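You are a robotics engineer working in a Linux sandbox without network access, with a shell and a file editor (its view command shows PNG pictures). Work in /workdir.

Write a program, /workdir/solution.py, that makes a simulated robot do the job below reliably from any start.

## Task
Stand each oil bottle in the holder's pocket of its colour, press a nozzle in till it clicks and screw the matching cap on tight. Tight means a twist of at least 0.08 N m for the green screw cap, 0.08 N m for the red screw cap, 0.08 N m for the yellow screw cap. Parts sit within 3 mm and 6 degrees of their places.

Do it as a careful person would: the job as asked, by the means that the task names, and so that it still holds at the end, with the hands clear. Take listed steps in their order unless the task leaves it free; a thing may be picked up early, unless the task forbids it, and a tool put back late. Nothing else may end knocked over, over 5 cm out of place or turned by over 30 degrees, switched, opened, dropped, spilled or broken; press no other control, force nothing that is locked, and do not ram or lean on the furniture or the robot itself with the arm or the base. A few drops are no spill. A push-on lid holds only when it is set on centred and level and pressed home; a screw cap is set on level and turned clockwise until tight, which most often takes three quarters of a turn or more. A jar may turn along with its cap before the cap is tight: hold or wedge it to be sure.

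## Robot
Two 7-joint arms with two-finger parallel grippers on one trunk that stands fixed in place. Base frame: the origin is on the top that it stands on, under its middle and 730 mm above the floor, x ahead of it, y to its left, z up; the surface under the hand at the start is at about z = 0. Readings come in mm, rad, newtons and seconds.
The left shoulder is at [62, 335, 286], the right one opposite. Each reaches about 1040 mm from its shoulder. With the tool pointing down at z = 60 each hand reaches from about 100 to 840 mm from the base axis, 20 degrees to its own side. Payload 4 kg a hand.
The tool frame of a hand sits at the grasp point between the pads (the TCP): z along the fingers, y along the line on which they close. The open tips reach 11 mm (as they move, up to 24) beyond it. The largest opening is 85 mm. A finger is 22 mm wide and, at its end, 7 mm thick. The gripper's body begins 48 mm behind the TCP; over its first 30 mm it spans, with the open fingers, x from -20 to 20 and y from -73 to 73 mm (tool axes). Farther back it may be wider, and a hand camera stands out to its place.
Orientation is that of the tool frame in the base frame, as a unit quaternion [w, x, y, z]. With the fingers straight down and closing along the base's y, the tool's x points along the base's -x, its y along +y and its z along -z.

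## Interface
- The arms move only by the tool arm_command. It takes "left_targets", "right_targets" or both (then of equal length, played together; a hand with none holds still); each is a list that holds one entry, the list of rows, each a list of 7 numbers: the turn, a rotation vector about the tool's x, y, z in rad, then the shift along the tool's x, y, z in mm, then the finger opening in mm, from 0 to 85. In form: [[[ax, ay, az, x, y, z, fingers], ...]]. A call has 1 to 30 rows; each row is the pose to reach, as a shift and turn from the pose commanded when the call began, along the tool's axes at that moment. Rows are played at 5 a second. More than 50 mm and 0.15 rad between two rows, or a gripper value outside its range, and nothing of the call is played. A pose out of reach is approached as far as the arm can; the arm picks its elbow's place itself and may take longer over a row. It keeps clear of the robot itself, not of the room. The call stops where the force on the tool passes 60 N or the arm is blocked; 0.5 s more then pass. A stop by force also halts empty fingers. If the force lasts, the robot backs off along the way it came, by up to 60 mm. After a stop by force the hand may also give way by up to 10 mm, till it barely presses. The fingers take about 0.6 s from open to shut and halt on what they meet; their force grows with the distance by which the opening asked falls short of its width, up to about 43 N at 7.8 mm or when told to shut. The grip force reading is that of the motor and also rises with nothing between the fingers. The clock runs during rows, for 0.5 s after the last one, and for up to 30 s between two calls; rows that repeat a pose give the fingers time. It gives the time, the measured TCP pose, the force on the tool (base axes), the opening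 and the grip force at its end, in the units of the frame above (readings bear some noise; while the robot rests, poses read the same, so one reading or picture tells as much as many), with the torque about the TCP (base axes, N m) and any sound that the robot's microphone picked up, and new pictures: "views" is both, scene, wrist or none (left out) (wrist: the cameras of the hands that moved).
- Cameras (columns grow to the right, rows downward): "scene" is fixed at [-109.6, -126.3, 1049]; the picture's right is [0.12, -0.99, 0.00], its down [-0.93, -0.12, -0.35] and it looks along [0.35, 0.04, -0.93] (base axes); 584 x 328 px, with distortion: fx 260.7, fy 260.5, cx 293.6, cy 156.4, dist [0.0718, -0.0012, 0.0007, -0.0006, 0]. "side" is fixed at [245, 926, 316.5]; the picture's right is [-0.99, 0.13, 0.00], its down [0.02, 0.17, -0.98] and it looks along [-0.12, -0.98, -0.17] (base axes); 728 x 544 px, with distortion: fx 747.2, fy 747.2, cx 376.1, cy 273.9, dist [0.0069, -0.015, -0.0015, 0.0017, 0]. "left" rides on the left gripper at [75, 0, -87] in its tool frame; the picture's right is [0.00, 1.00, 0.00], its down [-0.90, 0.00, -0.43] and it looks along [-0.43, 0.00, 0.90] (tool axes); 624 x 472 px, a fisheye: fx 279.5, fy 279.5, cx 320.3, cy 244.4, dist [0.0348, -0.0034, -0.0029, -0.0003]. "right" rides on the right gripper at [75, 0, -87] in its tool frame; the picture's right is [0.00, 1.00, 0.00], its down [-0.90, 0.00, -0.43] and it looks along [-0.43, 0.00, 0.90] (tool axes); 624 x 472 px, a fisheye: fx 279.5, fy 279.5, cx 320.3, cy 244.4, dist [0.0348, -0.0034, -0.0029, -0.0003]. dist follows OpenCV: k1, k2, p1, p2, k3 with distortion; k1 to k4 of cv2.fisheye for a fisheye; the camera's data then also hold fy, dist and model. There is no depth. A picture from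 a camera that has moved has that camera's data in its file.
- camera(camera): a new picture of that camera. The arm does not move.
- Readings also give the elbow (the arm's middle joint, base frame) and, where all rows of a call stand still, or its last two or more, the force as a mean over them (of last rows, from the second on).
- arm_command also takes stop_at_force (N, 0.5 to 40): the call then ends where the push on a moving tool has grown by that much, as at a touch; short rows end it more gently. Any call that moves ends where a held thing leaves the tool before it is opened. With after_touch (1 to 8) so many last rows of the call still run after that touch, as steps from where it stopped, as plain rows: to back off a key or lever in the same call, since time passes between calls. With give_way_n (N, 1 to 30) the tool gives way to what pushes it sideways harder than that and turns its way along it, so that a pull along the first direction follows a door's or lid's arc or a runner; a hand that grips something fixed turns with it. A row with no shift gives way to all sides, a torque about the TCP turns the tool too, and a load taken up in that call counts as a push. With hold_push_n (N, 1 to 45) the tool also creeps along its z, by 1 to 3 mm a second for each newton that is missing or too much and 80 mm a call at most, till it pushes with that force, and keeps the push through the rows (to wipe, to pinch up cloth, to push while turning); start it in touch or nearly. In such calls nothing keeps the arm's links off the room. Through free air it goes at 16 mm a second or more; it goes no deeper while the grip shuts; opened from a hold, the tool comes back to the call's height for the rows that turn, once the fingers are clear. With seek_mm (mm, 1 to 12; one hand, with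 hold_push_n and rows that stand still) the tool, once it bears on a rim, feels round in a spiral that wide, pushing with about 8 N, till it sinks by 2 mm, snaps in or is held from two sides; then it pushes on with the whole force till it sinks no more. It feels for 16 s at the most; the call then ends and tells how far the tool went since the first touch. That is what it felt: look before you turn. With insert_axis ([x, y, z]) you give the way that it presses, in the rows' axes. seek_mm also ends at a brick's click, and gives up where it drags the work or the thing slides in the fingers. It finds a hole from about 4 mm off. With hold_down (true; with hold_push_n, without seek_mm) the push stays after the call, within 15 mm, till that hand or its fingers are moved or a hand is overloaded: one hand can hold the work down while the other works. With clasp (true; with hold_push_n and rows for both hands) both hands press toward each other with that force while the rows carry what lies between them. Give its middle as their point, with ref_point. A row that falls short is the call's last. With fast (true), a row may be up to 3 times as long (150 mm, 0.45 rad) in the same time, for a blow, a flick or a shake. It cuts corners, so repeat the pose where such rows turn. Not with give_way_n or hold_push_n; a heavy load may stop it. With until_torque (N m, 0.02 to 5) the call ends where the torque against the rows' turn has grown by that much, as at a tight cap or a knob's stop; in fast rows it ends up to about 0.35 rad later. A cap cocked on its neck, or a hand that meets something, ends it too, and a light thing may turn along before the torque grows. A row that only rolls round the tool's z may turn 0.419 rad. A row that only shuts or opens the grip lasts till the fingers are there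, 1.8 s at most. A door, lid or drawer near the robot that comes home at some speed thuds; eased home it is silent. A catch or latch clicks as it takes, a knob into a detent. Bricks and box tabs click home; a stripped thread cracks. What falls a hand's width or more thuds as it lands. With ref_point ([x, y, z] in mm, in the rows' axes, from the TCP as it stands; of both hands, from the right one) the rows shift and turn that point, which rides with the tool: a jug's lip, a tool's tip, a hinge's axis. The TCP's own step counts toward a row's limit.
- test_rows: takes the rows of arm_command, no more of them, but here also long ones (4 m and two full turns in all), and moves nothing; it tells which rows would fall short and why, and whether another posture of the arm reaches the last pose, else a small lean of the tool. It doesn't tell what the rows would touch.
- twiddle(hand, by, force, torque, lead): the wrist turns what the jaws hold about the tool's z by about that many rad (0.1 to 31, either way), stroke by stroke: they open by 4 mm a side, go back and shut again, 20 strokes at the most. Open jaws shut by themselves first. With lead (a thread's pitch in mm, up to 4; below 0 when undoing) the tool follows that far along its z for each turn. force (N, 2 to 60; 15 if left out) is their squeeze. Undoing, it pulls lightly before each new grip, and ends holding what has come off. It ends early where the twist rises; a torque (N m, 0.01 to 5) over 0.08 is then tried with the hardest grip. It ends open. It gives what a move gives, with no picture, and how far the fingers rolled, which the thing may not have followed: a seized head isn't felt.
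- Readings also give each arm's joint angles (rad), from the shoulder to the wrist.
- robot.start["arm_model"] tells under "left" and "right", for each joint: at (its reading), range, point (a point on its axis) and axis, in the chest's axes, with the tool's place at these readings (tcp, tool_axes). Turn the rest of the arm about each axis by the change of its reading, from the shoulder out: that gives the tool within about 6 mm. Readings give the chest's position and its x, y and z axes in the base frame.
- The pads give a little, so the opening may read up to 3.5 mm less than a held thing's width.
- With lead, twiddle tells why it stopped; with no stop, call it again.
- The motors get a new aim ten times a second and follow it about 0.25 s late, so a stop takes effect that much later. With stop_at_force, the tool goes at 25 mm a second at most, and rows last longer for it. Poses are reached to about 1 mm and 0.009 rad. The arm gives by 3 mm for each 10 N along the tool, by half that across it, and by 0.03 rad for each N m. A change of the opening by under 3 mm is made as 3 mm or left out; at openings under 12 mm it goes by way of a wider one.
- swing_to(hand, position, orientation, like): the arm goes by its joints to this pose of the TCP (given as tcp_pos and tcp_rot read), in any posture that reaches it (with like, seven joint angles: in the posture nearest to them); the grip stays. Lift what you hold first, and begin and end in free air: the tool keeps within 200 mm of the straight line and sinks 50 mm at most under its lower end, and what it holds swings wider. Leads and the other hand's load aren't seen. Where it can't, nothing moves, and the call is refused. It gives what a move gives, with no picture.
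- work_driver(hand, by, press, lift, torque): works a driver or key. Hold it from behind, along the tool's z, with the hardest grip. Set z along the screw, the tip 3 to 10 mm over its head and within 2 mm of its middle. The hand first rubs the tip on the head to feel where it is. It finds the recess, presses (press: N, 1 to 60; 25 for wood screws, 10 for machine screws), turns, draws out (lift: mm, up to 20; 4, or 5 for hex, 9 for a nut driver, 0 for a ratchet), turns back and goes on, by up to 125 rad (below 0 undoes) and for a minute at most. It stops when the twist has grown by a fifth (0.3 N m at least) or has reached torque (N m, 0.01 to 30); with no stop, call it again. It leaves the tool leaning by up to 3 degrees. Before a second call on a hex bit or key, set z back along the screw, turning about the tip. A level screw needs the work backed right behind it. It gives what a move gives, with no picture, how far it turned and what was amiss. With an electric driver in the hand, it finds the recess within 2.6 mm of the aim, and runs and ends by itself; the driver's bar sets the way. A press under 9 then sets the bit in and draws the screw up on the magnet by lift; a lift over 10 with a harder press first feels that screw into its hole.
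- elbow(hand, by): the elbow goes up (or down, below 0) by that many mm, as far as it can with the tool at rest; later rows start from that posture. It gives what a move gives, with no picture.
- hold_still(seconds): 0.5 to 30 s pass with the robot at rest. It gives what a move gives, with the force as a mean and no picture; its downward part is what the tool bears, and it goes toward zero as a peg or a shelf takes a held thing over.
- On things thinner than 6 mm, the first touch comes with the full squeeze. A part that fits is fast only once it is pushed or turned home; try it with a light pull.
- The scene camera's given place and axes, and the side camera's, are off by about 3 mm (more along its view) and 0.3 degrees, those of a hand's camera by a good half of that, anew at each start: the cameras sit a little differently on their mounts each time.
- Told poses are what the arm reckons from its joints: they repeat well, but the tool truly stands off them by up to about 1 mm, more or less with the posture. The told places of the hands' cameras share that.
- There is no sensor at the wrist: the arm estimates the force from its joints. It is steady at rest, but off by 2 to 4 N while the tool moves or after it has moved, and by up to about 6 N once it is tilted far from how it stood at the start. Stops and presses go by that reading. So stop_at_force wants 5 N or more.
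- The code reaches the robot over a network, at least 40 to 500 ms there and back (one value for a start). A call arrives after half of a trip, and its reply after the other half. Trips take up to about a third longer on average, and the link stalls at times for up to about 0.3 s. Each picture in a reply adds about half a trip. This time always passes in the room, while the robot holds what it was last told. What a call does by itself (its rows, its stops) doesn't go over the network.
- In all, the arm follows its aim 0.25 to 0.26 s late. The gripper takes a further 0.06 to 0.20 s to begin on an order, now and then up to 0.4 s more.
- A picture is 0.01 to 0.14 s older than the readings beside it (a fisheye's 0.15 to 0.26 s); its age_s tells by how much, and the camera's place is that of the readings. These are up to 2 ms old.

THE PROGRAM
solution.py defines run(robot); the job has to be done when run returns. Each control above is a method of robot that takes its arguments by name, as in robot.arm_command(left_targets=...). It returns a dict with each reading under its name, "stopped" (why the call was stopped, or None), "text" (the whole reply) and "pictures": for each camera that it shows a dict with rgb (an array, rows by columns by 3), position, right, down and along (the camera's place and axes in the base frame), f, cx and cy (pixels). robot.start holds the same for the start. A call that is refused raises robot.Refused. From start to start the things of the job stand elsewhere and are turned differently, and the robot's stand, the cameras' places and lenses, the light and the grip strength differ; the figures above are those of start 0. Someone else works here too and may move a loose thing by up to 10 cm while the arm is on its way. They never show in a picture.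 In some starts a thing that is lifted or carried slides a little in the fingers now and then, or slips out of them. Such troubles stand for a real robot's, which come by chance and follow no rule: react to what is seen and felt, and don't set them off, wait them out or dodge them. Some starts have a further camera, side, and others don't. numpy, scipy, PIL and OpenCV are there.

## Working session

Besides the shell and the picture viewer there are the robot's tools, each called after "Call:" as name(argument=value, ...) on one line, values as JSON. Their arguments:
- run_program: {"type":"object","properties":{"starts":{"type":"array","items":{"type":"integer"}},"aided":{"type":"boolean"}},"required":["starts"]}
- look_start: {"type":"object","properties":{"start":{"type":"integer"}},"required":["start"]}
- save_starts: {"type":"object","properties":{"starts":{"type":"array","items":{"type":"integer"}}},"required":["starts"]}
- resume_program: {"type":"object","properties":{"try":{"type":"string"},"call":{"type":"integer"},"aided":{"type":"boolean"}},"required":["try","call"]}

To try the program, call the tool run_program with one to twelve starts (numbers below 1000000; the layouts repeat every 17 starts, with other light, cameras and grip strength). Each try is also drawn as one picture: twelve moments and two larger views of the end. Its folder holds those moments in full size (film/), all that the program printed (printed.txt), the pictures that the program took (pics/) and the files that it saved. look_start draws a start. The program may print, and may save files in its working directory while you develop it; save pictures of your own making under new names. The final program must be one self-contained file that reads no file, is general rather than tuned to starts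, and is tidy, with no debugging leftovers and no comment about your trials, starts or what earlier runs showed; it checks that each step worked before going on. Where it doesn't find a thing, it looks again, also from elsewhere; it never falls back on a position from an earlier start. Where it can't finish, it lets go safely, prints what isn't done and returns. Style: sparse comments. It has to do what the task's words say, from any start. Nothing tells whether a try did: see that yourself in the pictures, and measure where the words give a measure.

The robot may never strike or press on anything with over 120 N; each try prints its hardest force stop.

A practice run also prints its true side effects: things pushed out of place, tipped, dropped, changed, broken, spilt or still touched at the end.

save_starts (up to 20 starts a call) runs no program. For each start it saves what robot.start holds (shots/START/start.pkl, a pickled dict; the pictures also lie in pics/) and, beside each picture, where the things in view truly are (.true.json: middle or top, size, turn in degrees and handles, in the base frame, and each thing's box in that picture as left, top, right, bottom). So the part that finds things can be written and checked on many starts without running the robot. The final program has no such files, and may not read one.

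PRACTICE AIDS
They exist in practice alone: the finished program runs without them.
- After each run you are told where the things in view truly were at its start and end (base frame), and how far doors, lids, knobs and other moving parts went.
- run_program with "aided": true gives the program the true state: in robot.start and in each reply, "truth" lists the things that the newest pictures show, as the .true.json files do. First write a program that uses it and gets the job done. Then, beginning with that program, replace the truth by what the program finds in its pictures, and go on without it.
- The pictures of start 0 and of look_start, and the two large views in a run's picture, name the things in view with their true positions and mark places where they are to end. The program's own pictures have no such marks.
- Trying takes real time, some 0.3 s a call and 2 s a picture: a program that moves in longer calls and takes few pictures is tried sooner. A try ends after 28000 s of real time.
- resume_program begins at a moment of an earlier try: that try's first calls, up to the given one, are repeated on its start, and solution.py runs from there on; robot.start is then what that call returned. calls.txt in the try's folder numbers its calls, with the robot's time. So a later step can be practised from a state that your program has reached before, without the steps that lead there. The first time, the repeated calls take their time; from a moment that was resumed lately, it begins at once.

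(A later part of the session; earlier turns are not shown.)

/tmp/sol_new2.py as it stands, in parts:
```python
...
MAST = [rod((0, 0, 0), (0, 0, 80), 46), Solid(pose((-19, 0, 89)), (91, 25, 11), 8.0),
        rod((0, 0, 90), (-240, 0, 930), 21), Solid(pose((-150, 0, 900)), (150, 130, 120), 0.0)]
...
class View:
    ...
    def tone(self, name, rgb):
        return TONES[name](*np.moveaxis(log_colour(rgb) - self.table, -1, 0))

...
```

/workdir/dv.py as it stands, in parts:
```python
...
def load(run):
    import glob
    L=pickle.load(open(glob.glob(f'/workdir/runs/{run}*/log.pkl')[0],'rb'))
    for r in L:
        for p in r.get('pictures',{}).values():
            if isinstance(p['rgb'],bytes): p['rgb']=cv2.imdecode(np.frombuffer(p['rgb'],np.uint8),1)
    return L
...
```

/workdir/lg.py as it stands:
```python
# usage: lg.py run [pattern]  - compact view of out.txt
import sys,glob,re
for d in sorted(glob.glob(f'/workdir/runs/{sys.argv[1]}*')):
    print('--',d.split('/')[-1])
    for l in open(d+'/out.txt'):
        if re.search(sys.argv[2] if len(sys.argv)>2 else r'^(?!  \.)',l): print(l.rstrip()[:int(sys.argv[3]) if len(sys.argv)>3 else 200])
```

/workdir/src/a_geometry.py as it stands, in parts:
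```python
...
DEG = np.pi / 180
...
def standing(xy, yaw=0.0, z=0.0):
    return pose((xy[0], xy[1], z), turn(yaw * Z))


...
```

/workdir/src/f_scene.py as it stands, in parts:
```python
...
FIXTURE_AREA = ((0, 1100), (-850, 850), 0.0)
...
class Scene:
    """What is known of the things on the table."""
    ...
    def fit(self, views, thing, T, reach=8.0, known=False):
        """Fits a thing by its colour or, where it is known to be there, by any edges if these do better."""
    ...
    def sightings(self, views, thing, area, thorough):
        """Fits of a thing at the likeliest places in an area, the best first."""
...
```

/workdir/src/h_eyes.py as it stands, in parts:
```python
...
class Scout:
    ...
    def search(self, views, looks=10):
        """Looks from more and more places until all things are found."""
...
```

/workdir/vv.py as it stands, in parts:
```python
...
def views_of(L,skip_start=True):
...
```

Call:
run_program(starts=[137,154,124,141,128,145,121,122,123,125,126,127], aided=true)

```text
start 137: the program ran to its end; ended at 1084 s after 499 calls; force stops 0; side effects: none; picture: runs/036_start137/film.png
truly, at the start (base frame, mm): amla oil bottle middle [109.0, -188.0, 59.0], turned -89.0 degrees; hibiscus oil bottle middle [312.0, -128.0, 59.0], turned -114.0 degrees; sesame oil bottle middle [119.0, -119.0, 59.0], turned -161.0 degrees; white nozzle middle [740.0, -52.0, 9.0], turned 97.0 degrees; green screw cap middle [675.0, -319.0, 14.0], turned 137.0 degrees; white nozzle middle [512.0, -146.0, 9.0], turned -138.0 degrees; red screw cap middle [434.0, -138.0, 14.0], turned -150.0 degrees; white nozzle middle [477.0, -207.0, 9.0], turned 11.0 degrees; yellow screw cap middle [470.0, 61.0, 14.0], turned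 172.0 degrees; leaflet middle [461.0, 245.0, 133.0], turned -2.0 degrees; nozzle stand middle [685.0, 5.0, 7.0], turned 0.0 degrees
truly, at the end (base frame, mm): amla oil bottle middle [334.0, -40.0, 67.0], turned 178.0 degrees; hibiscus oil bottle middle [420.0, -40.0, 67.0], turned 179.0 degrees; sesame oil bottle middle [504.0, -40.0, 67.0], turned 178.0 degrees; white nozzle middle [504.0, -40.0, 132.0], turned -53.0 degrees; green screw cap middle [334.0, -40.0, 130.0], turned 149.0 degrees; white nozzle middle [420.0, -40.0, 132.0], turned -149.0 degrees; red screw cap middle [420.0, -40.0, 130.0], turned -89.0 degrees; white nozzle middle [334.0, -40.0, 132.0], turned 29.0 degrees; yellow screw cap middle [504.0, -40.0, 130.0], turned -77.0 degrees
the white nozzle is not where it was; trying again | the nozzle on the yellow bottle is not yet home; trying again | the nozzle on the yellow bottle is not yet home; trying again | the nozzle on the yellow bottle is not yet home; trying again | All three bottles are in place, plugged and capped. | real 1011

start 154: the program ran to its end; ended at 117 s after 40 calls; force stops 0; side effects: none; picture: runs/036_start154/film.png
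truly, at the start (base frame, mm): amla oil bottle middle [109.0, -188.0, 59.0], turned -89.0 degrees; hibiscus oil bottle middle [312.0, -128.0, 59.0], turned -114.0 degrees; sesame oil bottle middle [119.0, -119.0, 59.0], turned -161.0 degrees; white nozzle middle [740.0, -52.0, 9.0], turned 97.0 degrees; green screw cap middle [675.0, -319.0, 14.0], turned 137.0 degrees; white nozzle middle [512.0, -146.0, 9.0], turned -138.0 degrees; red screw cap middle [434.0, -138.0, 14.0], turned -150.0 degrees; white nozzle middle [477.0, -207.0, 9.0], turned 11.0 degrees; yellow screw cap middle [470.0, 61.0, 14.0], turned 172.0 degrees; leaflet middle [461.0, 245.0, 133.0], turned -2.0 degrees; nozzle stand middle [685.0, 5.0, 7.0], turned 0.0 degrees
truly, at the end (base frame, mm): amla oil bottle middle [109.0, -188.0, 59.0], turned -89.0 degrees; hibiscus oil bottle middle [312.0, -128.0, 59.0], turned -114.0 degrees; sesame oil bottle middle [119.0, -119.0, 59.0], turned -161.0 degrees; white nozzle middle [740.0, -52.0, 9.0], turned 97.0 degrees; green screw cap middle [675.0, -319.0, 14.0], turned 137.0 degrees; white nozzle middle [512.0, -146.0, 9.0], turned -138.0 degrees; red screw cap middle [434.0, -138.0, 14.0], turned -150.0 degrees; white nozzle middle [477.0, -207.0, 9.0], turned 11.0 degrees; yellow screw cap middle [470.0, 61.0, 14.0], turned 172.0 degrees
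the left arm was stopped in a swing | Not done: the green bottle is not in its pocket; the green bottle has no nozzle clicked in; the green bottle has no cap screwed tight; the red bottle is not in its pocket; the red bottle has no nozzle clicked in; the red bottle has no cap screwed tight; the yellow bottle is not in its pocket; the yellow bottle has no nozzle clicked in; the yellow bottle has no cap screwed tight | real 127

start 124: the program ran to its end; ended at 1172 s after 464 calls; force stops 0; side effects: none; picture: runs/036_start124/film.png
truly, at the start (base frame, mm): amla oil bottle middle [22.0, 217.0, 59.0], turned -54.0 degrees; hibiscus oil bottle middle [209.0, 498.0, 59.0], turned -43.0 degrees; sesame oil bottle middle [87.0, 133.0, 59.0], turned 130.0 degrees; white nozzle middle [167.0, 131.0, 9.0], turned -158.0 degrees; green screw cap middle [167.0, -147.0, 14.0], turned -178.0 degrees; white nozzle middle [156.0, -319.0, 9.0], turned 23.0 degrees; red screw cap middle [244.0, -186.0, 14.0], turned -37.0 degrees; white nozzle middle [171.0, -68.0, 9.0], turned 125.0 degrees; yellow screw cap middle [347.0, 198.0, 14.0], turned 14.0 degrees; leaflet middle [496.0, 70.0, 133.0], turned -88.0 degrees; nozzle stand middle [305.0, -185.0, 7.0], turned -90.0 degrees
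truly, at the end (base frame, mm): amla oil bottle middle [260.0, 165.0, 67.0], turned -90.0 degrees; hibiscus oil bottle middle [260.0, 80.0, 67.0], turned -92.0 degrees; sesame oil bottle middle [260.0, -4.0, 67.0], turned 89.0 degrees; white nozzle middle [260.0, 165.0, 132.0], turned -155.0 degrees; green screw cap middle [260.0, 165.0, 130.0], turned -106.0 degrees; white nozzle middle [260.0, -4.0, 131.0], turned -165.0 degrees; red screw cap middle [260.0, 80.0, 130.0], turned 12.0 degrees; white nozzle middle [260.0, 80.0, 132.0], turned -137.0 degrees; yellow screw cap middle [260.0, -4.0, 130.0], turned 4.0 degrees; spare carton middle [350.0, -500.0, 100.0], turned -83.0 degrees
the left arm can't make that move; trying again | no way to take the white nozzle; trying again | the white nozzle lies differently than thought; trying again | the left arm can't make that move; trying again | the left hand did not get to the white nozzle; trying again | the right arm can't make that move; trying again | the left arm can't make that move; trying again | All three bottles are in place, plugged and capped. | real 1076

start 141: the program ran to its end; ended at 996 s after 447 calls; force stops 0; side effects: none; picture: runs/036_start141/film.png
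truly, at the start (base frame, mm): amla oil bottle middle [22.0, 217.0, 59.0], turned -54.0 degrees; hibiscus oil bottle middle [209.0, 498.0, 59.0], turned -43.0 degrees; sesame oil bottle middle [87.0, 133.0, 59.0], turned 130.0 degrees; white nozzle middle [167.0, 131.0, 9.0], turned -158.0 degrees; green screw cap middle [167.0, -147.0, 14.0], turned -178.0 degrees; white nozzle middle [156.0, -319.0, 9.0], turned 23.0 degrees; red screw cap middle [244.0, -186.0, 14.0], turned -37.0 degrees; white nozzle middle [171.0, -68.0, 9.0], turned 125.0 degrees; yellow screw cap middle [347.0, 198.0, 14.0], turned 14.0 degrees; leaflet middle [496.0, 70.0, 133.0], turned -88.0 degrees; nozzle stand middle [305.0, -185.0, 7.0], turned -90.0 degrees
truly, at the end (base frame, mm): amla oil bottle middle [260.0, 165.0, 67.0], turned -91.0 degrees; hibiscus oil bottle middle [260.0, 79.0, 67.0], turned 88.0 degrees; sesame oil bottle middle [260.0, -4.0, 67.0], turned 90.0 degrees; white nozzle middle [260.0, 79.0, 132.0], turned -162.0 degrees; green screw cap middle [260.0, 165.0, 130.0], turned -106.0 degrees; white nozzle middle [260.0, -4.0, 132.0], turned -163.0 degrees; red screw cap middle [260.0, 79.0, 130.0], turned 24.0 degrees; white nozzle middle [260.0, 165.0, 132.0], turned 47.0 degrees; yellow screw cap middle [260.0, -4.0, 130.0], turned 14.0 degrees; spare carton middle [350.0, -500.0, 100.0], turned -83.0 degrees
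the red bottle slipped out of the left hand; trying again | the left arm can't make that move; trying again | the left arm can't make that move; trying again | All three bottles are in place, plugged and capped. | real 966

start 128: the program ran to its end; ended at 903 s after 399 calls; force stops 0; side effects: none; picture: runs/036_start128/film.png
truly, at the start (base frame, mm): amla oil bottle middle [371.0, -14.0, 59.0], turned -139.0 degrees; hibiscus oil bottle middle [195.0, 82.0, 59.0], turned 29.0 degrees; sesame oil bottle middle [113.0, 47.0, 59.0], turned -25.0 degrees; white nozzle middle [393.0, -77.0, 9.0], turned -58.0 degrees; green screw cap middle [156.0, -344.0, 14.0], turned 93.0 degrees; white nozzle middle [334.0, -156.0, 9.0], turned -54.0 degrees; red screw cap middle [195.0, -230.0, 14.0], turned 121.0 degrees; white nozzle middle [157.0, -116.0, 9.0], turned -12.0 degrees; yellow screw cap middle [145.0, -35.0, 14.0], turned 140.0 degrees; spare carton middle [350.0, -600.0, 100.0], turned -83.0 degrees; leaflet middle [555.0, -32.0, 133.0], turned -86.0 degrees; nozzle stand middle [305.0, -285.0, 7.0], turned -90.0 degrees
truly, at the end (base frame, mm): amla oil bottle middle [260.0, 65.0, 67.0], turned -93.0 degrees; hibiscus oil bottle middle [260.0, -20.0, 67.0], turned 87.0 degrees; sesame oil bottle middle [260.0, -105.0, 67.0], turned -93.0 degrees; white nozzle middle [260.0, -20.0, 132.0], turned -148.0 degrees; green screw cap middle [260.0, 65.0, 130.0], turned 26.0 degrees; white nozzle middle [260.0, -105.0, 132.0], turned -158.0 degrees; red screw cap middle [260.0, -20.0, 130.0], turned -155.0 degrees; white nozzle middle [260.0, 65.0, 132.0], turned 43.0 degrees; yellow screw cap middle [260.0, -105.0,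 130.0], turned -167.0 degrees; spare carton middle [350.0, -600.0, 100.0], turned -83.0 degrees
the left arm can't make that move; trying again | the left arm can't make that move; trying again | the left arm can't make that move; trying again | the left arm can't make that move; trying again | the left arm can't make that move; trying again | All three bottles are in place, plugged and capped. | real 874

start 145: the program ran to its end; ended at 893 s after 397 calls; force stops 0; side effects: none; picture: runs/036_start145/film.png
truly, at the start (base frame, mm): amla oil bottle middle [371.0, -14.0, 59.0], turned -139.0 degrees; hibiscus oil bottle middle [195.0, 82.0, 59.0], turned 29.0 degrees; sesame oil bottle middle [113.0, 47.0, 59.0], turned -25.0 degrees; white nozzle middle [393.0, -77.0, 9.0], turned -58.0 degrees; green screw cap middle [156.0, -344.0, 14.0], turned 93.0 degrees; white nozzle middle [334.0, -156.0, 9.0], turned -54.0 degrees; red screw cap middle [195.0, -230.0, 14.0], turned 121.0 degrees; white nozzle middle [157.0, -116.0, 9.0], turned -12.0 degrees; yellow screw cap middle [145.0, -35.0, 14.0], turned 140.0 degrees; leaflet middle [555.0, -32.0, 133.0], turned -86.0 degrees; spare carton middle [350.0, -600.0, 100.0], turned -83.0 degrees; nozzle stand middle [305.0, -285.0, 7.0], turned -90.0 degrees
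truly, at the end (base frame, mm): amla oil bottle middle [260.0, 65.0, 67.0], turned -91.0 degrees; hibiscus oil bottle middle [260.0, -19.0, 67.0], turned 88.0 degrees; sesame oil bottle middle [260.0, -105.0, 67.0], turned -91.0 degrees; white nozzle middle [260.0, -105.0, 132.0], turned -161.0 degrees; green screw cap middle [260.0, 65.0, 130.0], turned 31.0 degrees; red screw cap middle [260.0, -19.0, 130.0], turned -151.0 degrees; yellow screw cap middle [260.0, -105.0, 130.0], turned -167.0 degrees; spare carton middle [350.0, -600.0, 100.0], turned -83.0 degrees
the left arm can't make that move; trying again | the left arm can't make that move; trying again | the left arm can't make that move; trying again | the left arm can't make that move; trying again | the left arm can't make that move; trying again | All three bottles are in place, plugged and capped. | real 874

start 121: the program ran to its end; ended at 1063 s after 429 calls; force stops 0; side effects: none; picture: runs/036_start121/film.png
truly, at the start (base frame, mm): amla oil bottle middle [193.0, 300.0, 59.0], turned 83.0 degrees; hibiscus oil bottle middle [300.0, 94.0, 59.0], turned 139.0 degrees; sesame oil bottle middle [103.0, -120.0, 59.0], turned -42.0 degrees; white nozzle middle [290.0, -269.0, 9.0], turned -47.0 degrees; green screw cap middle [381.0, -304.0, 14.0], turned 62.0 degrees; white nozzle middle [349.0, -80.0, 9.0], turned 149.0 degrees; red screw cap middle [202.0, -290.0, 14.0], turned -178.0 degrees; white nozzle middle [139.0, -186.0, 9.0], turned 52.0 degrees; yellow screw cap middle [197.0, -122.0, 14.0], turned -142.0 degrees; spare carton middle [350.0, -700.0, 100.0], turned -83.0 degrees; leaflet middle [548.0, -81.0, 133.0], turned -95.0 degrees; nozzle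 stand middle [305.0, -385.0, 7.0], turned -90.0 degrees
truly, at the end (base frame, mm): amla oil bottle middle [260.0, -36.0, 67.0], turned 91.0 degrees; hibiscus oil bottle middle [260.0, -120.0, 67.0], turned 90.0 degrees; sesame oil bottle middle [260.0, -204.0, 67.0], turned -91.0 degrees; white nozzle middle [260.0, -204.0, 132.0], turned -66.0 degrees; green screw cap middle [260.0, -36.0, 130.0], turned -65.0 degrees; white nozzle middle [260.0, -36.0, 132.0], turned 87.0 degrees; red screw cap middle [260.0, -120.0, 130.0], turned 106.0 degrees; white nozzle middle [260.0, -120.0, 132.0], turned 178.0 degrees; yellow screw cap middle [260.0, -204.0, 130.0], turned 179.0 degrees; spare carton middle [350.0, -700.0, 100.0], turned -83.0 degrees; nozzle stand middle [305.0, -385.0, 7.0], turned -90.0 degrees
the green cap is not where it was; trying again | All three bottles are in place, plugged and capped. | real 1024

start 122: the program ran to its end; ended at 826 s after 381 calls; force stops 0; side effects: none; picture: runs/036_start122/film.png
truly, at the start (base frame, mm): amla oil bottle middle [231.0, 206.0, 59.0], turned 132.0 degrees; hibiscus oil bottle middle [317.0, 247.0, 59.0], turned 99.0 degrees; sesame oil bottle middle [171.0, 84.0, 59.0], turned -20.0 degrees; white nozzle middle [370.0, -275.0, 9.0], turned -118.0 degrees; green screw cap middle [353.0, -179.0, 14.0], turned -34.0 degrees; white nozzle middle [336.0, -1.0, 9.0], turned -109.0 degrees; red screw cap middle [198.0, -102.0, 14.0], turned -158.0 degrees; white nozzle middle [154.0, -248.0, 9.0], turned 148.0 degrees; yellow screw cap middle [74.0, -122.0, 14.0], turned -37.0 degrees; leaflet middle [549.0, -22.0, 133.0], turned -94.0 degrees; nozzle stand middle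 [305.0, -285.0, 7.0], turned -90.0 degrees
truly, at the end (base frame, mm): amla oil bottle middle [260.0, 66.0, 67.0], turned 90.0 degrees; hibiscus oil bottle middle [259.0, -21.0, 67.0], turned 90.0 degrees; sesame oil bottle middle [260.0, -105.0, 67.0], turned -90.0 degrees; white nozzle middle [260.0, 66.0, 132.0], turned 35.0 degrees; green screw cap middle [260.0, 66.0, 130.0], turned 46.0 degrees; white nozzle middle [260.0, -105.0, 132.0], turned -158.0 degrees; red screw cap middle [259.0, -21.0, 130.0], turned -159.0 degrees; white nozzle middle [259.0, -21.0, 132.0], turned -137.0 degrees; yellow screw cap middle [260.0, -105.0, 130.0], turned -166.0 degrees; spare carton middle [350.0, -600.0, 100.0], turned -83.0 degrees
All three bottles are in place, plugged and capped. | real 830

start 123: the program ran to its end; ended at 893 s after 399 calls; force stops 0; side effects: none; picture: runs/036_start123/film.png
truly, at the start (base frame, mm): amla oil bottle middle [86.0, 207.0, 59.0], turned 91.0 degrees; hibiscus oil bottle middle [298.0, 399.0, 59.0], turned -107.0 degrees; sesame oil bottle middle [389.0, 446.0, 59.0], turned -88.0 degrees; white nozzle middle [317.0, 63.0, 9.0], turned -44.0 degrees; green screw cap middle [387.0, -29.0, 14.0], turned 47.0 degrees; white nozzle middle [156.0, 151.0, 9.0], turned -164.0 degrees; red screw cap middle [142.0, -265.0, 14.0], turned 17.0 degrees; white nozzle middle [113.0, -189.0, 9.0], turned -114.0 degrees; yellow screw cap middle [99.0, -37.0, 14.0], turned 136.0 degrees; leaflet middle [548.0, 52.0, 133.0], turned -97.0 degrees; nozzle stand middle [305.0, -185.0, 7.0], turned -90.0 degrees
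truly, at the end (base frame, mm): amla oil bottle middle [260.0, 165.0, 67.0], turned 89.0 degrees; hibiscus oil bottle middle [260.0, 80.0, 67.0], turned -92.0 degrees; sesame oil bottle middle [260.0, -5.0, 67.0], turned -90.0 degrees; white nozzle middle [260.0, 80.0, 132.0], turned 145.0 degrees; green screw cap middle [260.0, 165.0, 130.0], turned 29.0 degrees; white nozzle middle [260.0, -5.0, 132.0], turned 149.0 degrees; red screw cap middle [260.0, 80.0, 130.0], turned 19.0 degrees; white nozzle middle [260.0, 165.0, 132.0], turned 9.0 degrees; yellow screw cap middle [260.0, -5.0, 130.0], turned -165.0 degrees; spare carton middle [350.0, -500.0, 100.0], turned -83.0 degrees
swing_to was refused: it found no way there; nothing moved; trying again | All three bottles are in place, plugged and capped. | real 861

start 125: the program ran to its end; ended at 846 s after 362 calls; force stops 0; side effects: none; picture: runs/036_start125/film.png
truly, at the start (base frame, mm): amla oil bottle middle [174.0, 358.0, 59.0], turned -47.0 degrees; hibiscus oil bottle middle [352.0, 428.0, 59.0], turned -27.0 degrees; sesame oil bottle middle [346.0, 310.0, 59.0], turned 70.0 degrees; white nozzle middle [173.0, -73.0, 9.0], turned 151.0 degrees; green screw cap middle [137.0, 129.0, 14.0], turned -162.0 degrees; white nozzle middle [75.0, -101.0, 9.0], turned -57.0 degrees; red screw cap middle [377.0, 19.0, 14.0], turned 91.0 degrees; white nozzle middle [251.0, -72.0, 9.0], turned 121.0 degrees; yellow screw cap middle [406.0, 110.0, 14.0], turned -133.0 degrees; leaflet middle [555.0, 110.0, 133.0], turned -87.0 degrees; nozzle stand middle [305.0, -135.0, 7.0], turned -90.0 degrees
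truly, at the end (base frame, mm): amla oil bottle middle [260.0, 216.0, 67.0], turned -91.0 degrees; hibiscus oil bottle middle [260.0, 130.0, 67.0], turned -90.0 degrees; sesame oil bottle middle [260.0, 44.0, 67.0], turned 88.0 degrees; white nozzle middle [260.0, 130.0, 132.0], turned -99.0 degrees; green screw cap middle [260.0, 216.0, 130.0], turned -168.0 degrees; white nozzle middle [260.0, 44.0, 132.0], turned 26.0 degrees; red screw cap middle [260.0, 130.0, 130.0], turned 15.0 degrees; white nozzle middle [260.0, 216.0, 132.0], turned 57.0 degrees; yellow screw cap middle [260.0, 44.0, 130.0], turned -150.0 degrees; spare carton middle [350.0, -450.0, 100.0], turned -83.0 degrees
All three bottles are in place, plugged and capped. | real 833

start 126: the program ran to its end; ended at 1009 s after 398 calls; force stops 0; side effects: none; picture: runs/036_start126/film.png
truly, at the start (base frame, mm): amla oil bottle middle [337.0, 370.0, 59.0], turned 113.0 degrees; hibiscus oil bottle middle [349.0, 216.0, 59.0], turned 103.0 degrees; sesame oil bottle middle [173.0, 304.0, 59.0], turned 143.0 degrees; white nozzle middle [369.0, 291.0, 9.0], turned 29.0 degrees; green screw cap middle [195.0, 197.0, 14.0], turned -135.0 degrees; white nozzle middle [168.0, 81.0, 9.0], turned 69.0 degrees; red screw cap middle [371.0, 47.0, 14.0], turned 69.0 degrees; white nozzle middle [198.0, 6.0, 9.0], turned 26.0 degrees; yellow screw cap middle [395.0, 133.0, 14.0], turned 50.0 degrees; leaflet middle [543.0, 240.0, 133.0], turned -92.0 degrees; nozzle stand middle [305.0, -85.0, 7.0], turned -90.0 degrees
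truly, at the end (base frame, mm): amla oil bottle middle [260.0, 265.0, 67.0], turned 88.0 degrees; hibiscus oil bottle middle [260.0, 180.0, 67.0], turned 88.0 degrees; sesame oil bottle middle [260.0, 94.0, 67.0], turned 88.0 degrees; white nozzle middle [260.0, 180.0, 132.0], turned 11.0 degrees; green screw cap middle [260.0, 265.0, 130.0], turned -163.0 degrees; white nozzle middle [260.0, 94.0, 132.0], turned -160.0 degrees; red screw cap middle [260.0, 180.0, 130.0], turned 25.0 degrees; white nozzle middle [260.0, 265.0, 132.0], turned 44.0 degrees; yellow screw cap middle [260.0, 94.0, 130.0], turned -87.0 degrees; spare carton middle [350.0, -400.0, 100.0], turned -83.0 degrees
the yellow cap is not where it was; trying again | the yellow cap lies differently than thought; trying again | All three bottles are in place, plugged and capped. | real 970

start 127: the program ran to its end; ended at 998 s after 439 calls; force stops 0; side effects: none; picture: runs/036_start127/film.png
truly, at the start (base frame, mm): amla oil bottle middle [314.0, 273.0, 59.0], turned -138.0 degrees; hibiscus oil bottle middle [172.0, 328.0, 59.0], turned -151.0 degrees; sesame oil bottle middle [127.0, 188.0, 59.0], turned -80.0 degrees; white nozzle middle [61.0, 68.0, 9.0], turned 59.0 degrees; green screw cap middle [114.0, 107.0, 14.0], turned 67.0 degrees; white nozzle middle [303.0, 188.0, 9.0], turned 76.0 degrees; red screw cap middle [196.0, -71.0, 14.0], turned 154.0 degrees; white nozzle middle [59.0, -182.0, 9.0], turned -156.0 degrees; yellow screw cap middle [308.0, 37.0, 14.0], turned -99.0 degrees; leaflet middle [487.0, 131.0, 133.0], turned -86.0 degrees; nozzle stand middle [255.0, -135.0, 7.0], turned -90.0 degrees
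truly, at the end (base frame, mm): amla oil bottle middle [210.0, 215.0, 67.0], turned -90.0 degrees; hibiscus oil bottle middle [210.0, 129.0, 67.0], turned 89.0 degrees; sesame oil bottle middle [211.0, 45.0, 67.0], turned -91.0 degrees; white nozzle middle [211.0, 45.0, 132.0], turned -71.0 degrees; green screw cap middle [210.0, 215.0, 130.0], turned -164.0 degrees; white nozzle middle [210.0, 129.0, 132.0], turned -50.0 degrees; red screw cap middle [210.0, 129.0, 130.0], turned 165.0 degrees; white nozzle middle [210.0, 215.0, 132.0], turned 5.0 degrees; yellow screw cap middle [211.0, 45.0, 130.0], turned -39.0 degrees; spare carton middle [300.0, -450.0, 100.0], turned -83.0 degrees
the white nozzle is not where it was; trying again | All three bottles are in place, plugged and capped. | real 965
```

```bash
cd /workdir; cut -c1-330 runs/036_start154/out.txt; echo; python3 lg.py 036_start137 | sed -n 28,100p | cut -c1-150
```

```text
  .[1] t1.8 arm_command right  p[507.5, -414.8, 331.2] tilt0 F[-0.2, 0.3, 0.1] w85.1/0.0  
  .[2] t4.2 swing_to left  p[471.1, 336.7, 395.3] tilt2 F[1.4, -2.7, -0.6] w85.1/0.0 dq 0.04  
  .[3] t6.8 swing_to left  p[294.9, 530.2, 406.0] tilt0 F[3.1, -0.7, 1.7] w85.1/0.0 dq 0.19  
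  .[4] t14.3 swing_to right  p[405.8, -496.1, 353.8] tilt8 F[0.8, 1.2, 0.5] w85.1/0.0 dq 0.02  
  .[5] t21.8 swing_to right  p[295.2, -529.9, 405.8] tilt0 F[-0.3, 1.2, -0.8] w85.1/0.0 dq 0.31  
  # found white leaflet [456.4 254.9 132.5] [0. 0. 1.] 0.86 0.8
  .[12] t32.6 swing_to right  p[431.9, -315.0, 373.2] tilt2 F[-1.3, -0.4, 1.5] w85.1/0.1 dq 0.05  
  .[13] t35.3 swing_to right  p[370.1, -30.0, 330.0] tilt0 F[-0.8, 0.0, 0.9] w85.1/0.0 dq 0.04  
  # found white holder [420.8 -40.2  20.5] [0. 0. 1.] 0.85 1.3
  # found wood stand [686.7   5.3   7. ] [0. 0. 1.] 0.89 1.0
  # found green bottle [ 111.1 -187.6   59. ] [0. 0. 1.] 0.74 1.0
  # found red bottle [ 312.5 -128.    59. ] [0. 0. 1.] 0.84 1.1
  # found yellow bottle [ 121.8 -117.6   59. ] [0. 0. 1.] 0.71 1.1
  # found green cap [ 675.4 -318.4   14.1] [-0.87  0.49  0.  ] 0.77 0.7
  # found red cap [ 435.  -137.4   14.1] [0.87 0.49 0.  ] 0.91 1.1
  # found yellow cap [471.3  61.3  14.1] [-0.99  0.13  0.  ] 0.86 1.1
  # found white nozzle [742.1 -52.1   9. ] [ 1.   -0.09  0.  ] 0.88 0.9
  # found white nozzle [ 511.3 -144.7   13.5] [0. 0. 1.] 0.78 1.1
  # found white nozzle [ 477.1 -207.7    9. ] [-0.97 -0.23  0.  ] 0.77 1.1
  .[16] t45.1 swing_to right  p[431.4, -318.5, 373.3] tilt0 F[-0.6, 2.0, 0.4] w85.1/0.0 dq 0.02  
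  .[17] t47.9 swing_to right  p[294.4, -530.2, 405.9] tilt0 F[1.2, 0.8, 1.4] w85.1/0.1 dq 0.32  
  .[18] t52.2 swing_to left  p[522.0, 429.0, 399.5] tilt2 F[1.9, -2.2, -0.1] w85.1/0.1 dq 0.01  
  .[19] t56.4 swing_to left  p[650.1, 179.6, 329.7] tilt0 F[1.3, -1.0, 0.3] w85.1/0.1 dq 0.04  
  # doubt white nozzle 0.32 0.8 3.5
  # found white nozzle [ 512.  -147.3    9. ] [ 0.63 -0.77  0.  ] 0.63 0.8
  # doubt white nozzle 0.44 0.72 7.0
  .[22] t66.9 swing_to left  p[369.6, -100.3, 329.6] tilt0 F[4.1, -1.8, 1.4] w85.1/0.0 dq 0.01  
  .[25] t73.2 swing_to left  p[480.4, 279.5, 382.5] tilt0 F[2.7, -2.5, 1.6] w85.1/0.0 dq 0.02  
  .[26] t76.0 swing_to left  p[294.5, 530.4, 405.7] tilt0 F[1.8, -1.8, -0.2] w85.1/0.0 dq 0.19  
  .[27] t81.5 swing_to right  p[525.4, -421.2, 402.5] tilt4 F[-2.2, -0.2, 0.9] w85.1/0.0 dq 0.01  
  .[28] t86.8 swing_to right  p[650.1, -170.1, 330.1] tilt0 F[-1.0, 0.9, 1.4] w85.1/0.0 dq 0.03  
  .[31] t94.9 swing_to right  p[435.3, 60.7, 339.6] tilt0 F[-0.6, 1.9, 0.6] w85.1/0.0 dq 0.05  
  .[32] t99.9 swing_to right  p[160.2, 110.2, 330.5] tilt0 F[1.4, 2.7, 0.3] w85.1/0.0 dq 0.03  
  .[35] t105.7 swing_to right  p[380.9, -80.8, 360.9] tilt0 F[-0.4, 2.1, -0.8] w85.1/0.1 dq 0.02  
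  .[36] t108.2 swing_to right  p[418.5, -338.7, 386.4] tilt0 F[-1.4, 0.4, 0.3] w85.1/0.1 dq 0.01  
  .[37] t110.8 swing_to right  p[294.4, -530.2, 406.0] tilt0 F[0.4, 0.2, 0.6] w85.1/0.1 dq 0.31  
  .[38] t113.9 swing_to left  p[339.7, 709.8, 579.4] tilt38 F[1.2, -12.2, -6.3] w84.7/0.1 dq 0.02  
the left arm was stopped in a swing
  .[39] t116.9 swing_to left  p[295.2, 530.0, 405.6] tilt0 F[2.2, -1.6, 0.3] w85.1/0.1 dq 0.42  
Not done: the green bottle is not in its pocket; the green bottle has no nozzle clicked in; the green bottle has no cap screwed tight; the red bottle is not in its pocket; the red bottle has no nozzle clicked in; the red bottle has no cap screwed tight; the yellow bottle is not in its pocket; the yellow bottle has no nozzle clic

  # ===== yellow bottle left to white holder tilts 0 0
  # close yellow bottle 0.79 1.0 [-0.   0.2  0. ] [-0.3  0.5  0. ]
  # width 28.1 28.0
  # hand yellow bottle - TRUE [-1.3  0.8 -0.6] tilt 0 (expected 0)
  # lower -0.3
  # ===== white nozzle left to green bottle tilts 20 70
  # close white nozzle 0.92 1.0 [-0.1 -0.2  0. ] [-0.4 -0.3  0. ]
  # width 17.9 18.0
  # off nozzle 0.0 0.0
  # hand white nozzle - TRUE [-0.9 -0.1  0.2] tilt 1 (expected 0)
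  # lower 5.0
  # push 3.1 False
  # lower 2.5
  # push 4.3 True
  # ===== white nozzle right to red bottle tilts 50 40
  # doubt white nozzle 0.0 1.0 3.1
  # lost white nozzle
the white nozzle is not where it was; trying again
  # found white nozzle [ 530.9 -265.8    9. ] [-0.89 -0.45  0.  ] 0.81 1.1
  # ===== white nozzle right to red bottle tilts 20 70
  # close white nozzle 0.93 1.0 [-0.1 -0.1  0. ] [ 0.8 -1.3  0. ]
  # width 17.7 18.0
  # off nozzle 0.0 0.0
  # hand white nozzle - TRUE [-0.8  0.5  0.2] tilt 1 (expected 0)
  # lower 5.4
  # push 3.0 False
  # lower 3.0
  # push 4.5 True
  # ===== white nozzle right to None tilts 10 10
  # close white nozzle 0.89 1.0 [ 0.  -0.1  0. ] [-0.1 -0.3  0. ]
  # width 17.9 18.0
  # off nozzle 115.0 -100.0
  # hand white nozzle - TRUE [ 0.1 -0.9  0.5] tilt 90 (expected 90)
  # lower 0.6
  # ===== white nozzle right to yellow bottle tilts 20 70
  # close white nozzle 0.73 1.0 [ 0.1 -0.1  0. ] [0.2 0.  0. ]
  # width 17.9 18.0
  # off nozzle 0.0 0.0
  # hand white nozzle - TRUE [-0.   0.4 -0.9] tilt 1 (expected 0)
  # lower 5.4
  # push 2.5 False
  # lower 2.8
  # push 4.5 True
  # lower -0.4
  # pinch 17.9
  # pinch 17.9
  # pinch 17.9
the nozzle on the yellow bottle is not yet home; trying again
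  # lower -1.1
  # push 0.1 False
  # lower -0.3
  # pinch 17.9
  # pinch 17.9
  # pinch 17.9
the nozzle on the yellow bottle is not yet home; trying again
  # lower -1.2
  # push 0.2 False
  # lower -0.9
  # pinch 17.7
  # pinch 17.7
  # pinch 17.7
the nozzle on the yellow bottle is not yet home; trying again
  # lower -0.8
  # push 1.0 False
  # ===== green cap right to green bottle tilts 20 70
  # close green cap 0.89 1.0 [0.1 0.2 0. ] [0.1 0.3 0. ]
  # width 28.1 28.0
  # off cap -1.0 2.0
  # hand green cap - TRUE [-0.6  1.1 -1.1] tilt 0 (expected 0)
  # lower -1.4
  # lower -0.0
  # pinch 28.1
  # lower -0.2
```

View /workdir/runs/036_start154/film.png

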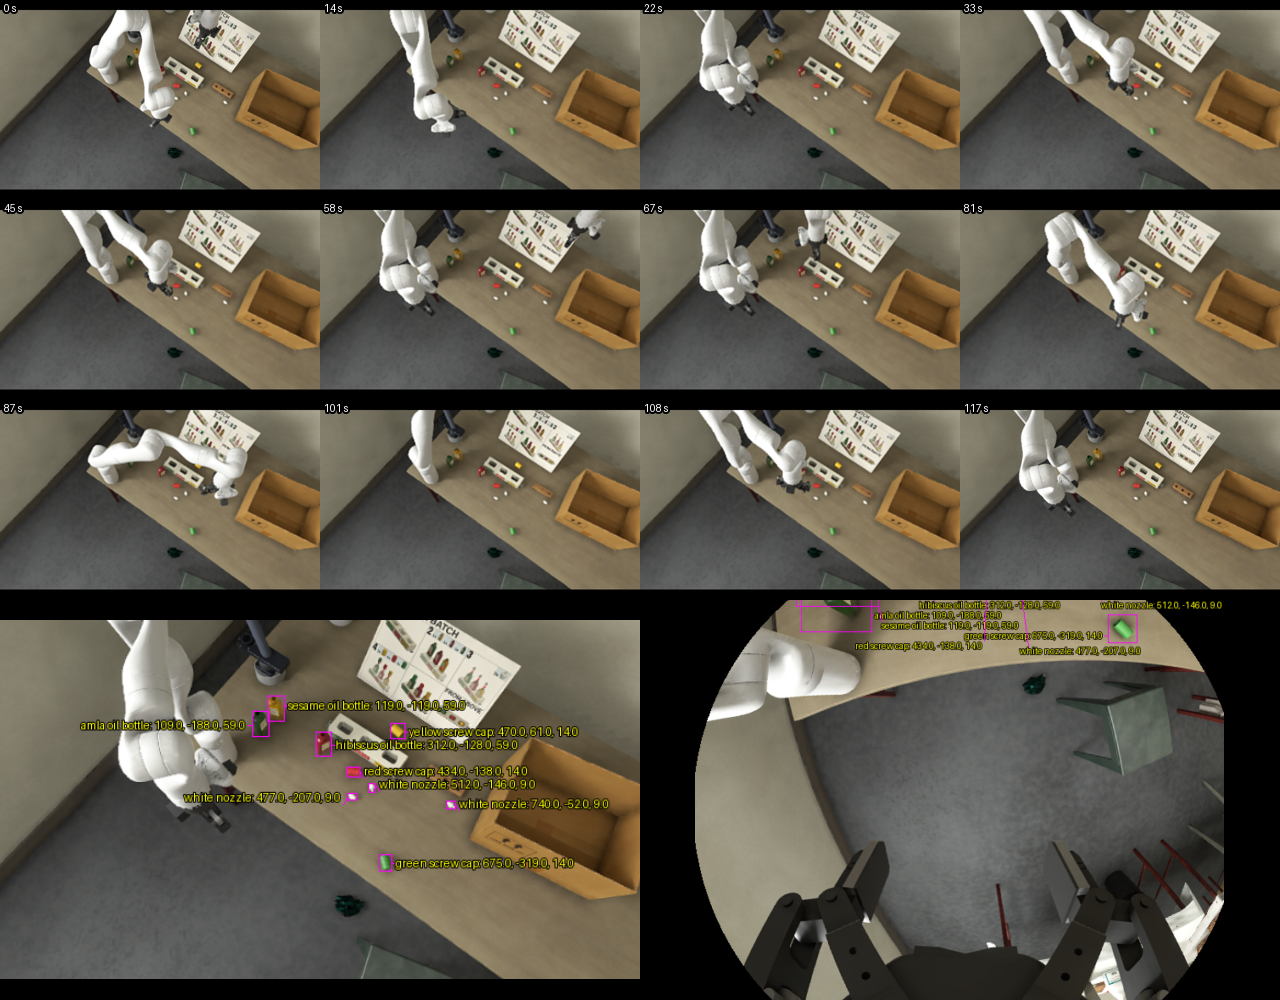

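```bash
cd /workdir && n=$(grep -n "not yet home" runs/036_start137/out.txt | head -1 | cut -d: -f1); sed -n "$((n-34)),$((n-17))p;$((n+5)),$((n+22))p" runs/036_start137/out.txt | cut -c1-150; echo; grep -h -B3 "# push" runs/036_*/out.txt | grep -o "w1[0-3]\.[0-9]/[0-9.]*" | cut -d/ -f2 | sort -n | awk '{a[int($1/2)*2]++} END{for(k in a) print k,a[k]}' | sort -n | tr '\n' ';'
cat > t_c3.py <<'E'
exec(open('vv.py').read())
L=dv.load(sys.argv[1]); views=views_of(L[:40]); sc=Scene(MAST[:1]); c=sc.fixtures[1]
for v in views: 
    x=sc.fit([v],c,standing((1000,50),7*DEG),10); print(v.name,v.eye,x.T[:2,3],round(x.score,2),round(x.seen,2))
for m in range(3,len(views)+1):
    print(m,[np.round(p,1).tolist() for p in search(views[:m],'carton','wood',FIXTURE_AREA,[],5)],[(x.T[:2,3],round(x.score,2),round(x.seen,2)) for x in sc.sightings(views[:m],c,FIXTURE_AREA,False)])
a=[];b=[]
for v in [views[0]]+views[3:7]:
    t=v.tone('wood',v.rgb.astype(np.float32))
    a.append(cv2.resize(v.rgb[...,::-1],(280,200))); b.append(cv2.resize(np.dstack([t*255]*3).astype(np.uint8),(280,200)))
cv2.imwrite('v/m.png',np.vstack([np.hstack(a),np.hstack(b)]))
E
python3 t_c3.py 036_start154
```

```text
  .[257] t494.2 arm_command right  p[504.4, -39.6, 164.0] tilt0 F[-1.3, -1.6, 3.5] w10.9/1.0  
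  .[258] t495.6 arm_command right  p[504.9, -39.4, 164.0] tilt0 F[-1.9, -1.7, 6.7] w10.9/0.9  
  .[259] t496.9 arm_command right  p[504.5, -39.1, 163.9] tilt0 F[-2.1, -2.2, 9.6] w10.9/0.7  
  .[260] t498.3 arm_command right  p[504.4, -39.9, 163.6] tilt0 F[-2.2, -2.2, 12.6] w11.2/1.6  
  .[261] t499.7 arm_command right  p[504.7, -39.2, 163.3] tilt1 F[-2.8, -2.6, 15.9] w12.5/6.0  
  .[262] t501.5 arm_command right  p[504.9, -39.9, 162.4] tilt1 F[-2.6, -4.0, 19.6] w12.7/16.6  
  .[263] t502.9 arm_command right  p[504.6, -40.2, 162.3] tilt1 F[-1.6, -3.5, 21.7] w12.7/17.4  
  .[264] t504.3 arm_command right  p[504.5, -39.2, 160.0] tilt1 F[-1.1, -3.8, 21.4] w12.7/17.2  {'heard': 'snap'}
  .[265] t505.6 arm_command right  p[504.5, -39.7, 159.9] tilt1 F[-2.1, -4.5, 25.2] w12.7/17.8  
  .[266] t507.0 arm_command right  p[504.5, -39.3, 159.9] tilt1 F[-2.2, -5.0, 28.3] w12.7/17.6  
  .[267] t508.3 arm_command right  p[504.5, -39.5, 159.6] tilt1 F[-3.0, -4.8, 31.2] w12.7/17.7  
  .[268] t509.6 arm_command right  p[504.4, -39.4, 159.6] tilt1 F[-3.2, -5.6, 34.4] w12.7/17.5  
  .[269] t510.6 arm_command right  p[503.8, -39.6, 159.9] tilt0 F[0.5, -1.8, 0.5] w12.7/17.7  
  # push 4.5 True
  .[270] t512.2 arm_command right  p[504.1, -39.6, 159.0] tilt0 F[0.3, -1.5, -0.4] w29.6/0.1  
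  .[271] t513.8 arm_command right  p[503.7, -39.7, 196.1] tilt0 F[0.5, -0.7, -0.7] w29.6/0.0  
  .[272] t514.9 swing_to right  p[503.5, -40.2, 225.3] tilt0 F[0.5, -1.5, -0.8] w29.6/0.1 dq 0.03  
  .[273] t516.5 arm_command right  p[503.5, -40.2, 225.1] tilt0 F[0.4, -1.4, -0.9] w44.7/0.0  
  .[294] t551.1 arm_command right  p[504.1, -39.8, 189.4] tilt0 F[-1.1, -0.4, 0.1] w10.4/0.1  
  .[295] t553.9 arm_command right {'stop_at_force': 6} p[504.4, -39.3, 160.2] tilt0 F[-1.0, -1.5, 0.8] w12.7/4.8 stopped in row 9 (right hand): the fo
  # lower -1.1
  .[296] t555.2 arm_command right  p[504.1, -39.5, 160.2] tilt0 F[-1.3, -0.8, 3.2] w12.7/5.3  
  .[297] t556.6 arm_command right  p[504.7, -39.1, 160.3] tilt0 F[-1.9, -1.8, 6.6] w12.7/5.3  
  .[298] t558.7 arm_command right  p[505.2, -39.1, 160.2] tilt0 F[-2.5, -1.8, 9.0] w12.5/39.1  
  .[299] t560.7 arm_command right  p[505.2, -39.1, 160.1] tilt0 F[-0.5, -0.4, 0.7] w12.7/17.2 stopped in row 3 (right hand): the held thing left the t
  .[300] t561.6 arm_command right  p[505.1, -39.1, 160.1] tilt0 F[-0.4, -1.0, 0.2] w12.7/17.6  
  # push 0.1 False
  .[301] t563.2 arm_command right  p[505.2, -39.2, 160.0] tilt0 F[-0.2, -0.2, -0.4] w30.4/0.0  
  .[302] t564.8 arm_command right  p[504.5, -39.7, 196.5] tilt0 F[0.5, -0.8, -0.6] w30.4/0.1  
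  .[303] t566.0 swing_to right  p[503.9, -40.1, 225.6] tilt0 F[-0.7, -1.0, -0.8] w30.4/0.0 dq 0.04  
  .[304] t567.5 arm_command right  p[503.9, -39.9, 225.2] tilt0 F[-1.0, -1.3, -0.4] w45.5/0.1  
  .[307] t570.8 arm_command right  p[503.9, -39.9, 225.2] tilt0 F[-0.9, -1.3, -0.4] w45.5/0.0  
  .[308] t572.0 arm_command right  p[504.3, -39.7, 187.0] tilt0 F[-0.7, -0.2, 1.2] w45.5/0.0  
  .[309] t574.5 arm_command right {'stop_at_force': 6} p[504.8, -39.6, 155.2] tilt0 F[0.2, -0.8, -0.1] w45.5/0.0  
  # lower -0.3
  .[310] t576.6 arm_command right  p[505.0, -40.0, 155.9] tilt0 F[-0.1, -0.6, -0.5] w45.5/0.0  

0 87;2 9;4 2;16 5;18 1;38 2;scene [ 649.3 -599.2 1344.3] [996.49  59.7 ] 0.99 0.78
left [308.22 455.87 491.9 ] [1000.   50.] 0.0 0.0
right [ 308.72 -456.13  492.5 ] [1000.   50.] 0.0 0.0
right [370.84  45.06 416.7 ] [1005.13   50.2 ] 0.98 0.23
left [725.1  180.96 416.2 ] [1001.21   48.94] 0.99 0.27
left [ 316.61 -153.62  415.2 ] [999.28  44.88] 0.0 0.0
right [ 702.44 -223.46  417.3 ] [1000.9    49.93] 0.95 0.46
right [ 85.44 110.84 416.9 ] [1000.   50.] 0.0 0.0
3 [[952.0, 18.0, 1.7], [826.0, 18.0, 1.7], [994.0, 298.0, 0.1]] [(array([961.83,  13.57]), np.float64(0.45), np.float64(1.0))]
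4 [[952.0, 18.0, 1.7], [994.0, 298.0, 0.1], [700.0, 102.0, 1.6]] [(array([969.1 ,  14.92]), np.float64(0.44), np.float64(1.26))]
5 [[952.0, 18.0, 1.7], [840.0, 4.0, 1.7], [966.0, 172.0, 0.1]] [(array([966.69,   4.87]), np.float64(0.55), np.float64(1.57))]
6 [[952.0, 18.0, 1.7], [840.0, 4.0, 1.7], [966.0, 172.0, 0.1], [742.0, 18.0, 0.1]] [(array([966.71,   4.64]), np.float64(0.54), np.float64(1.81))]
7 [[966.0, 18.0, 1.7], [840.0, 4.0, 1.7], [966.0, 172.0, 0.1], [1008.0, 284.0, 0.0]] [(array([966.4 ,   4.49]), np.float64(0.57), np.float64(2.29))]
8 [[966.0, 18.0, 1.7], [840.0, 4.0, 1.7], [966.0, 172.0, 0.1], [1008.0, 284.0, 0.0]] [(array([966.4 ,   4.49]), np.float64(0.57), np.float64(2.29))]
```

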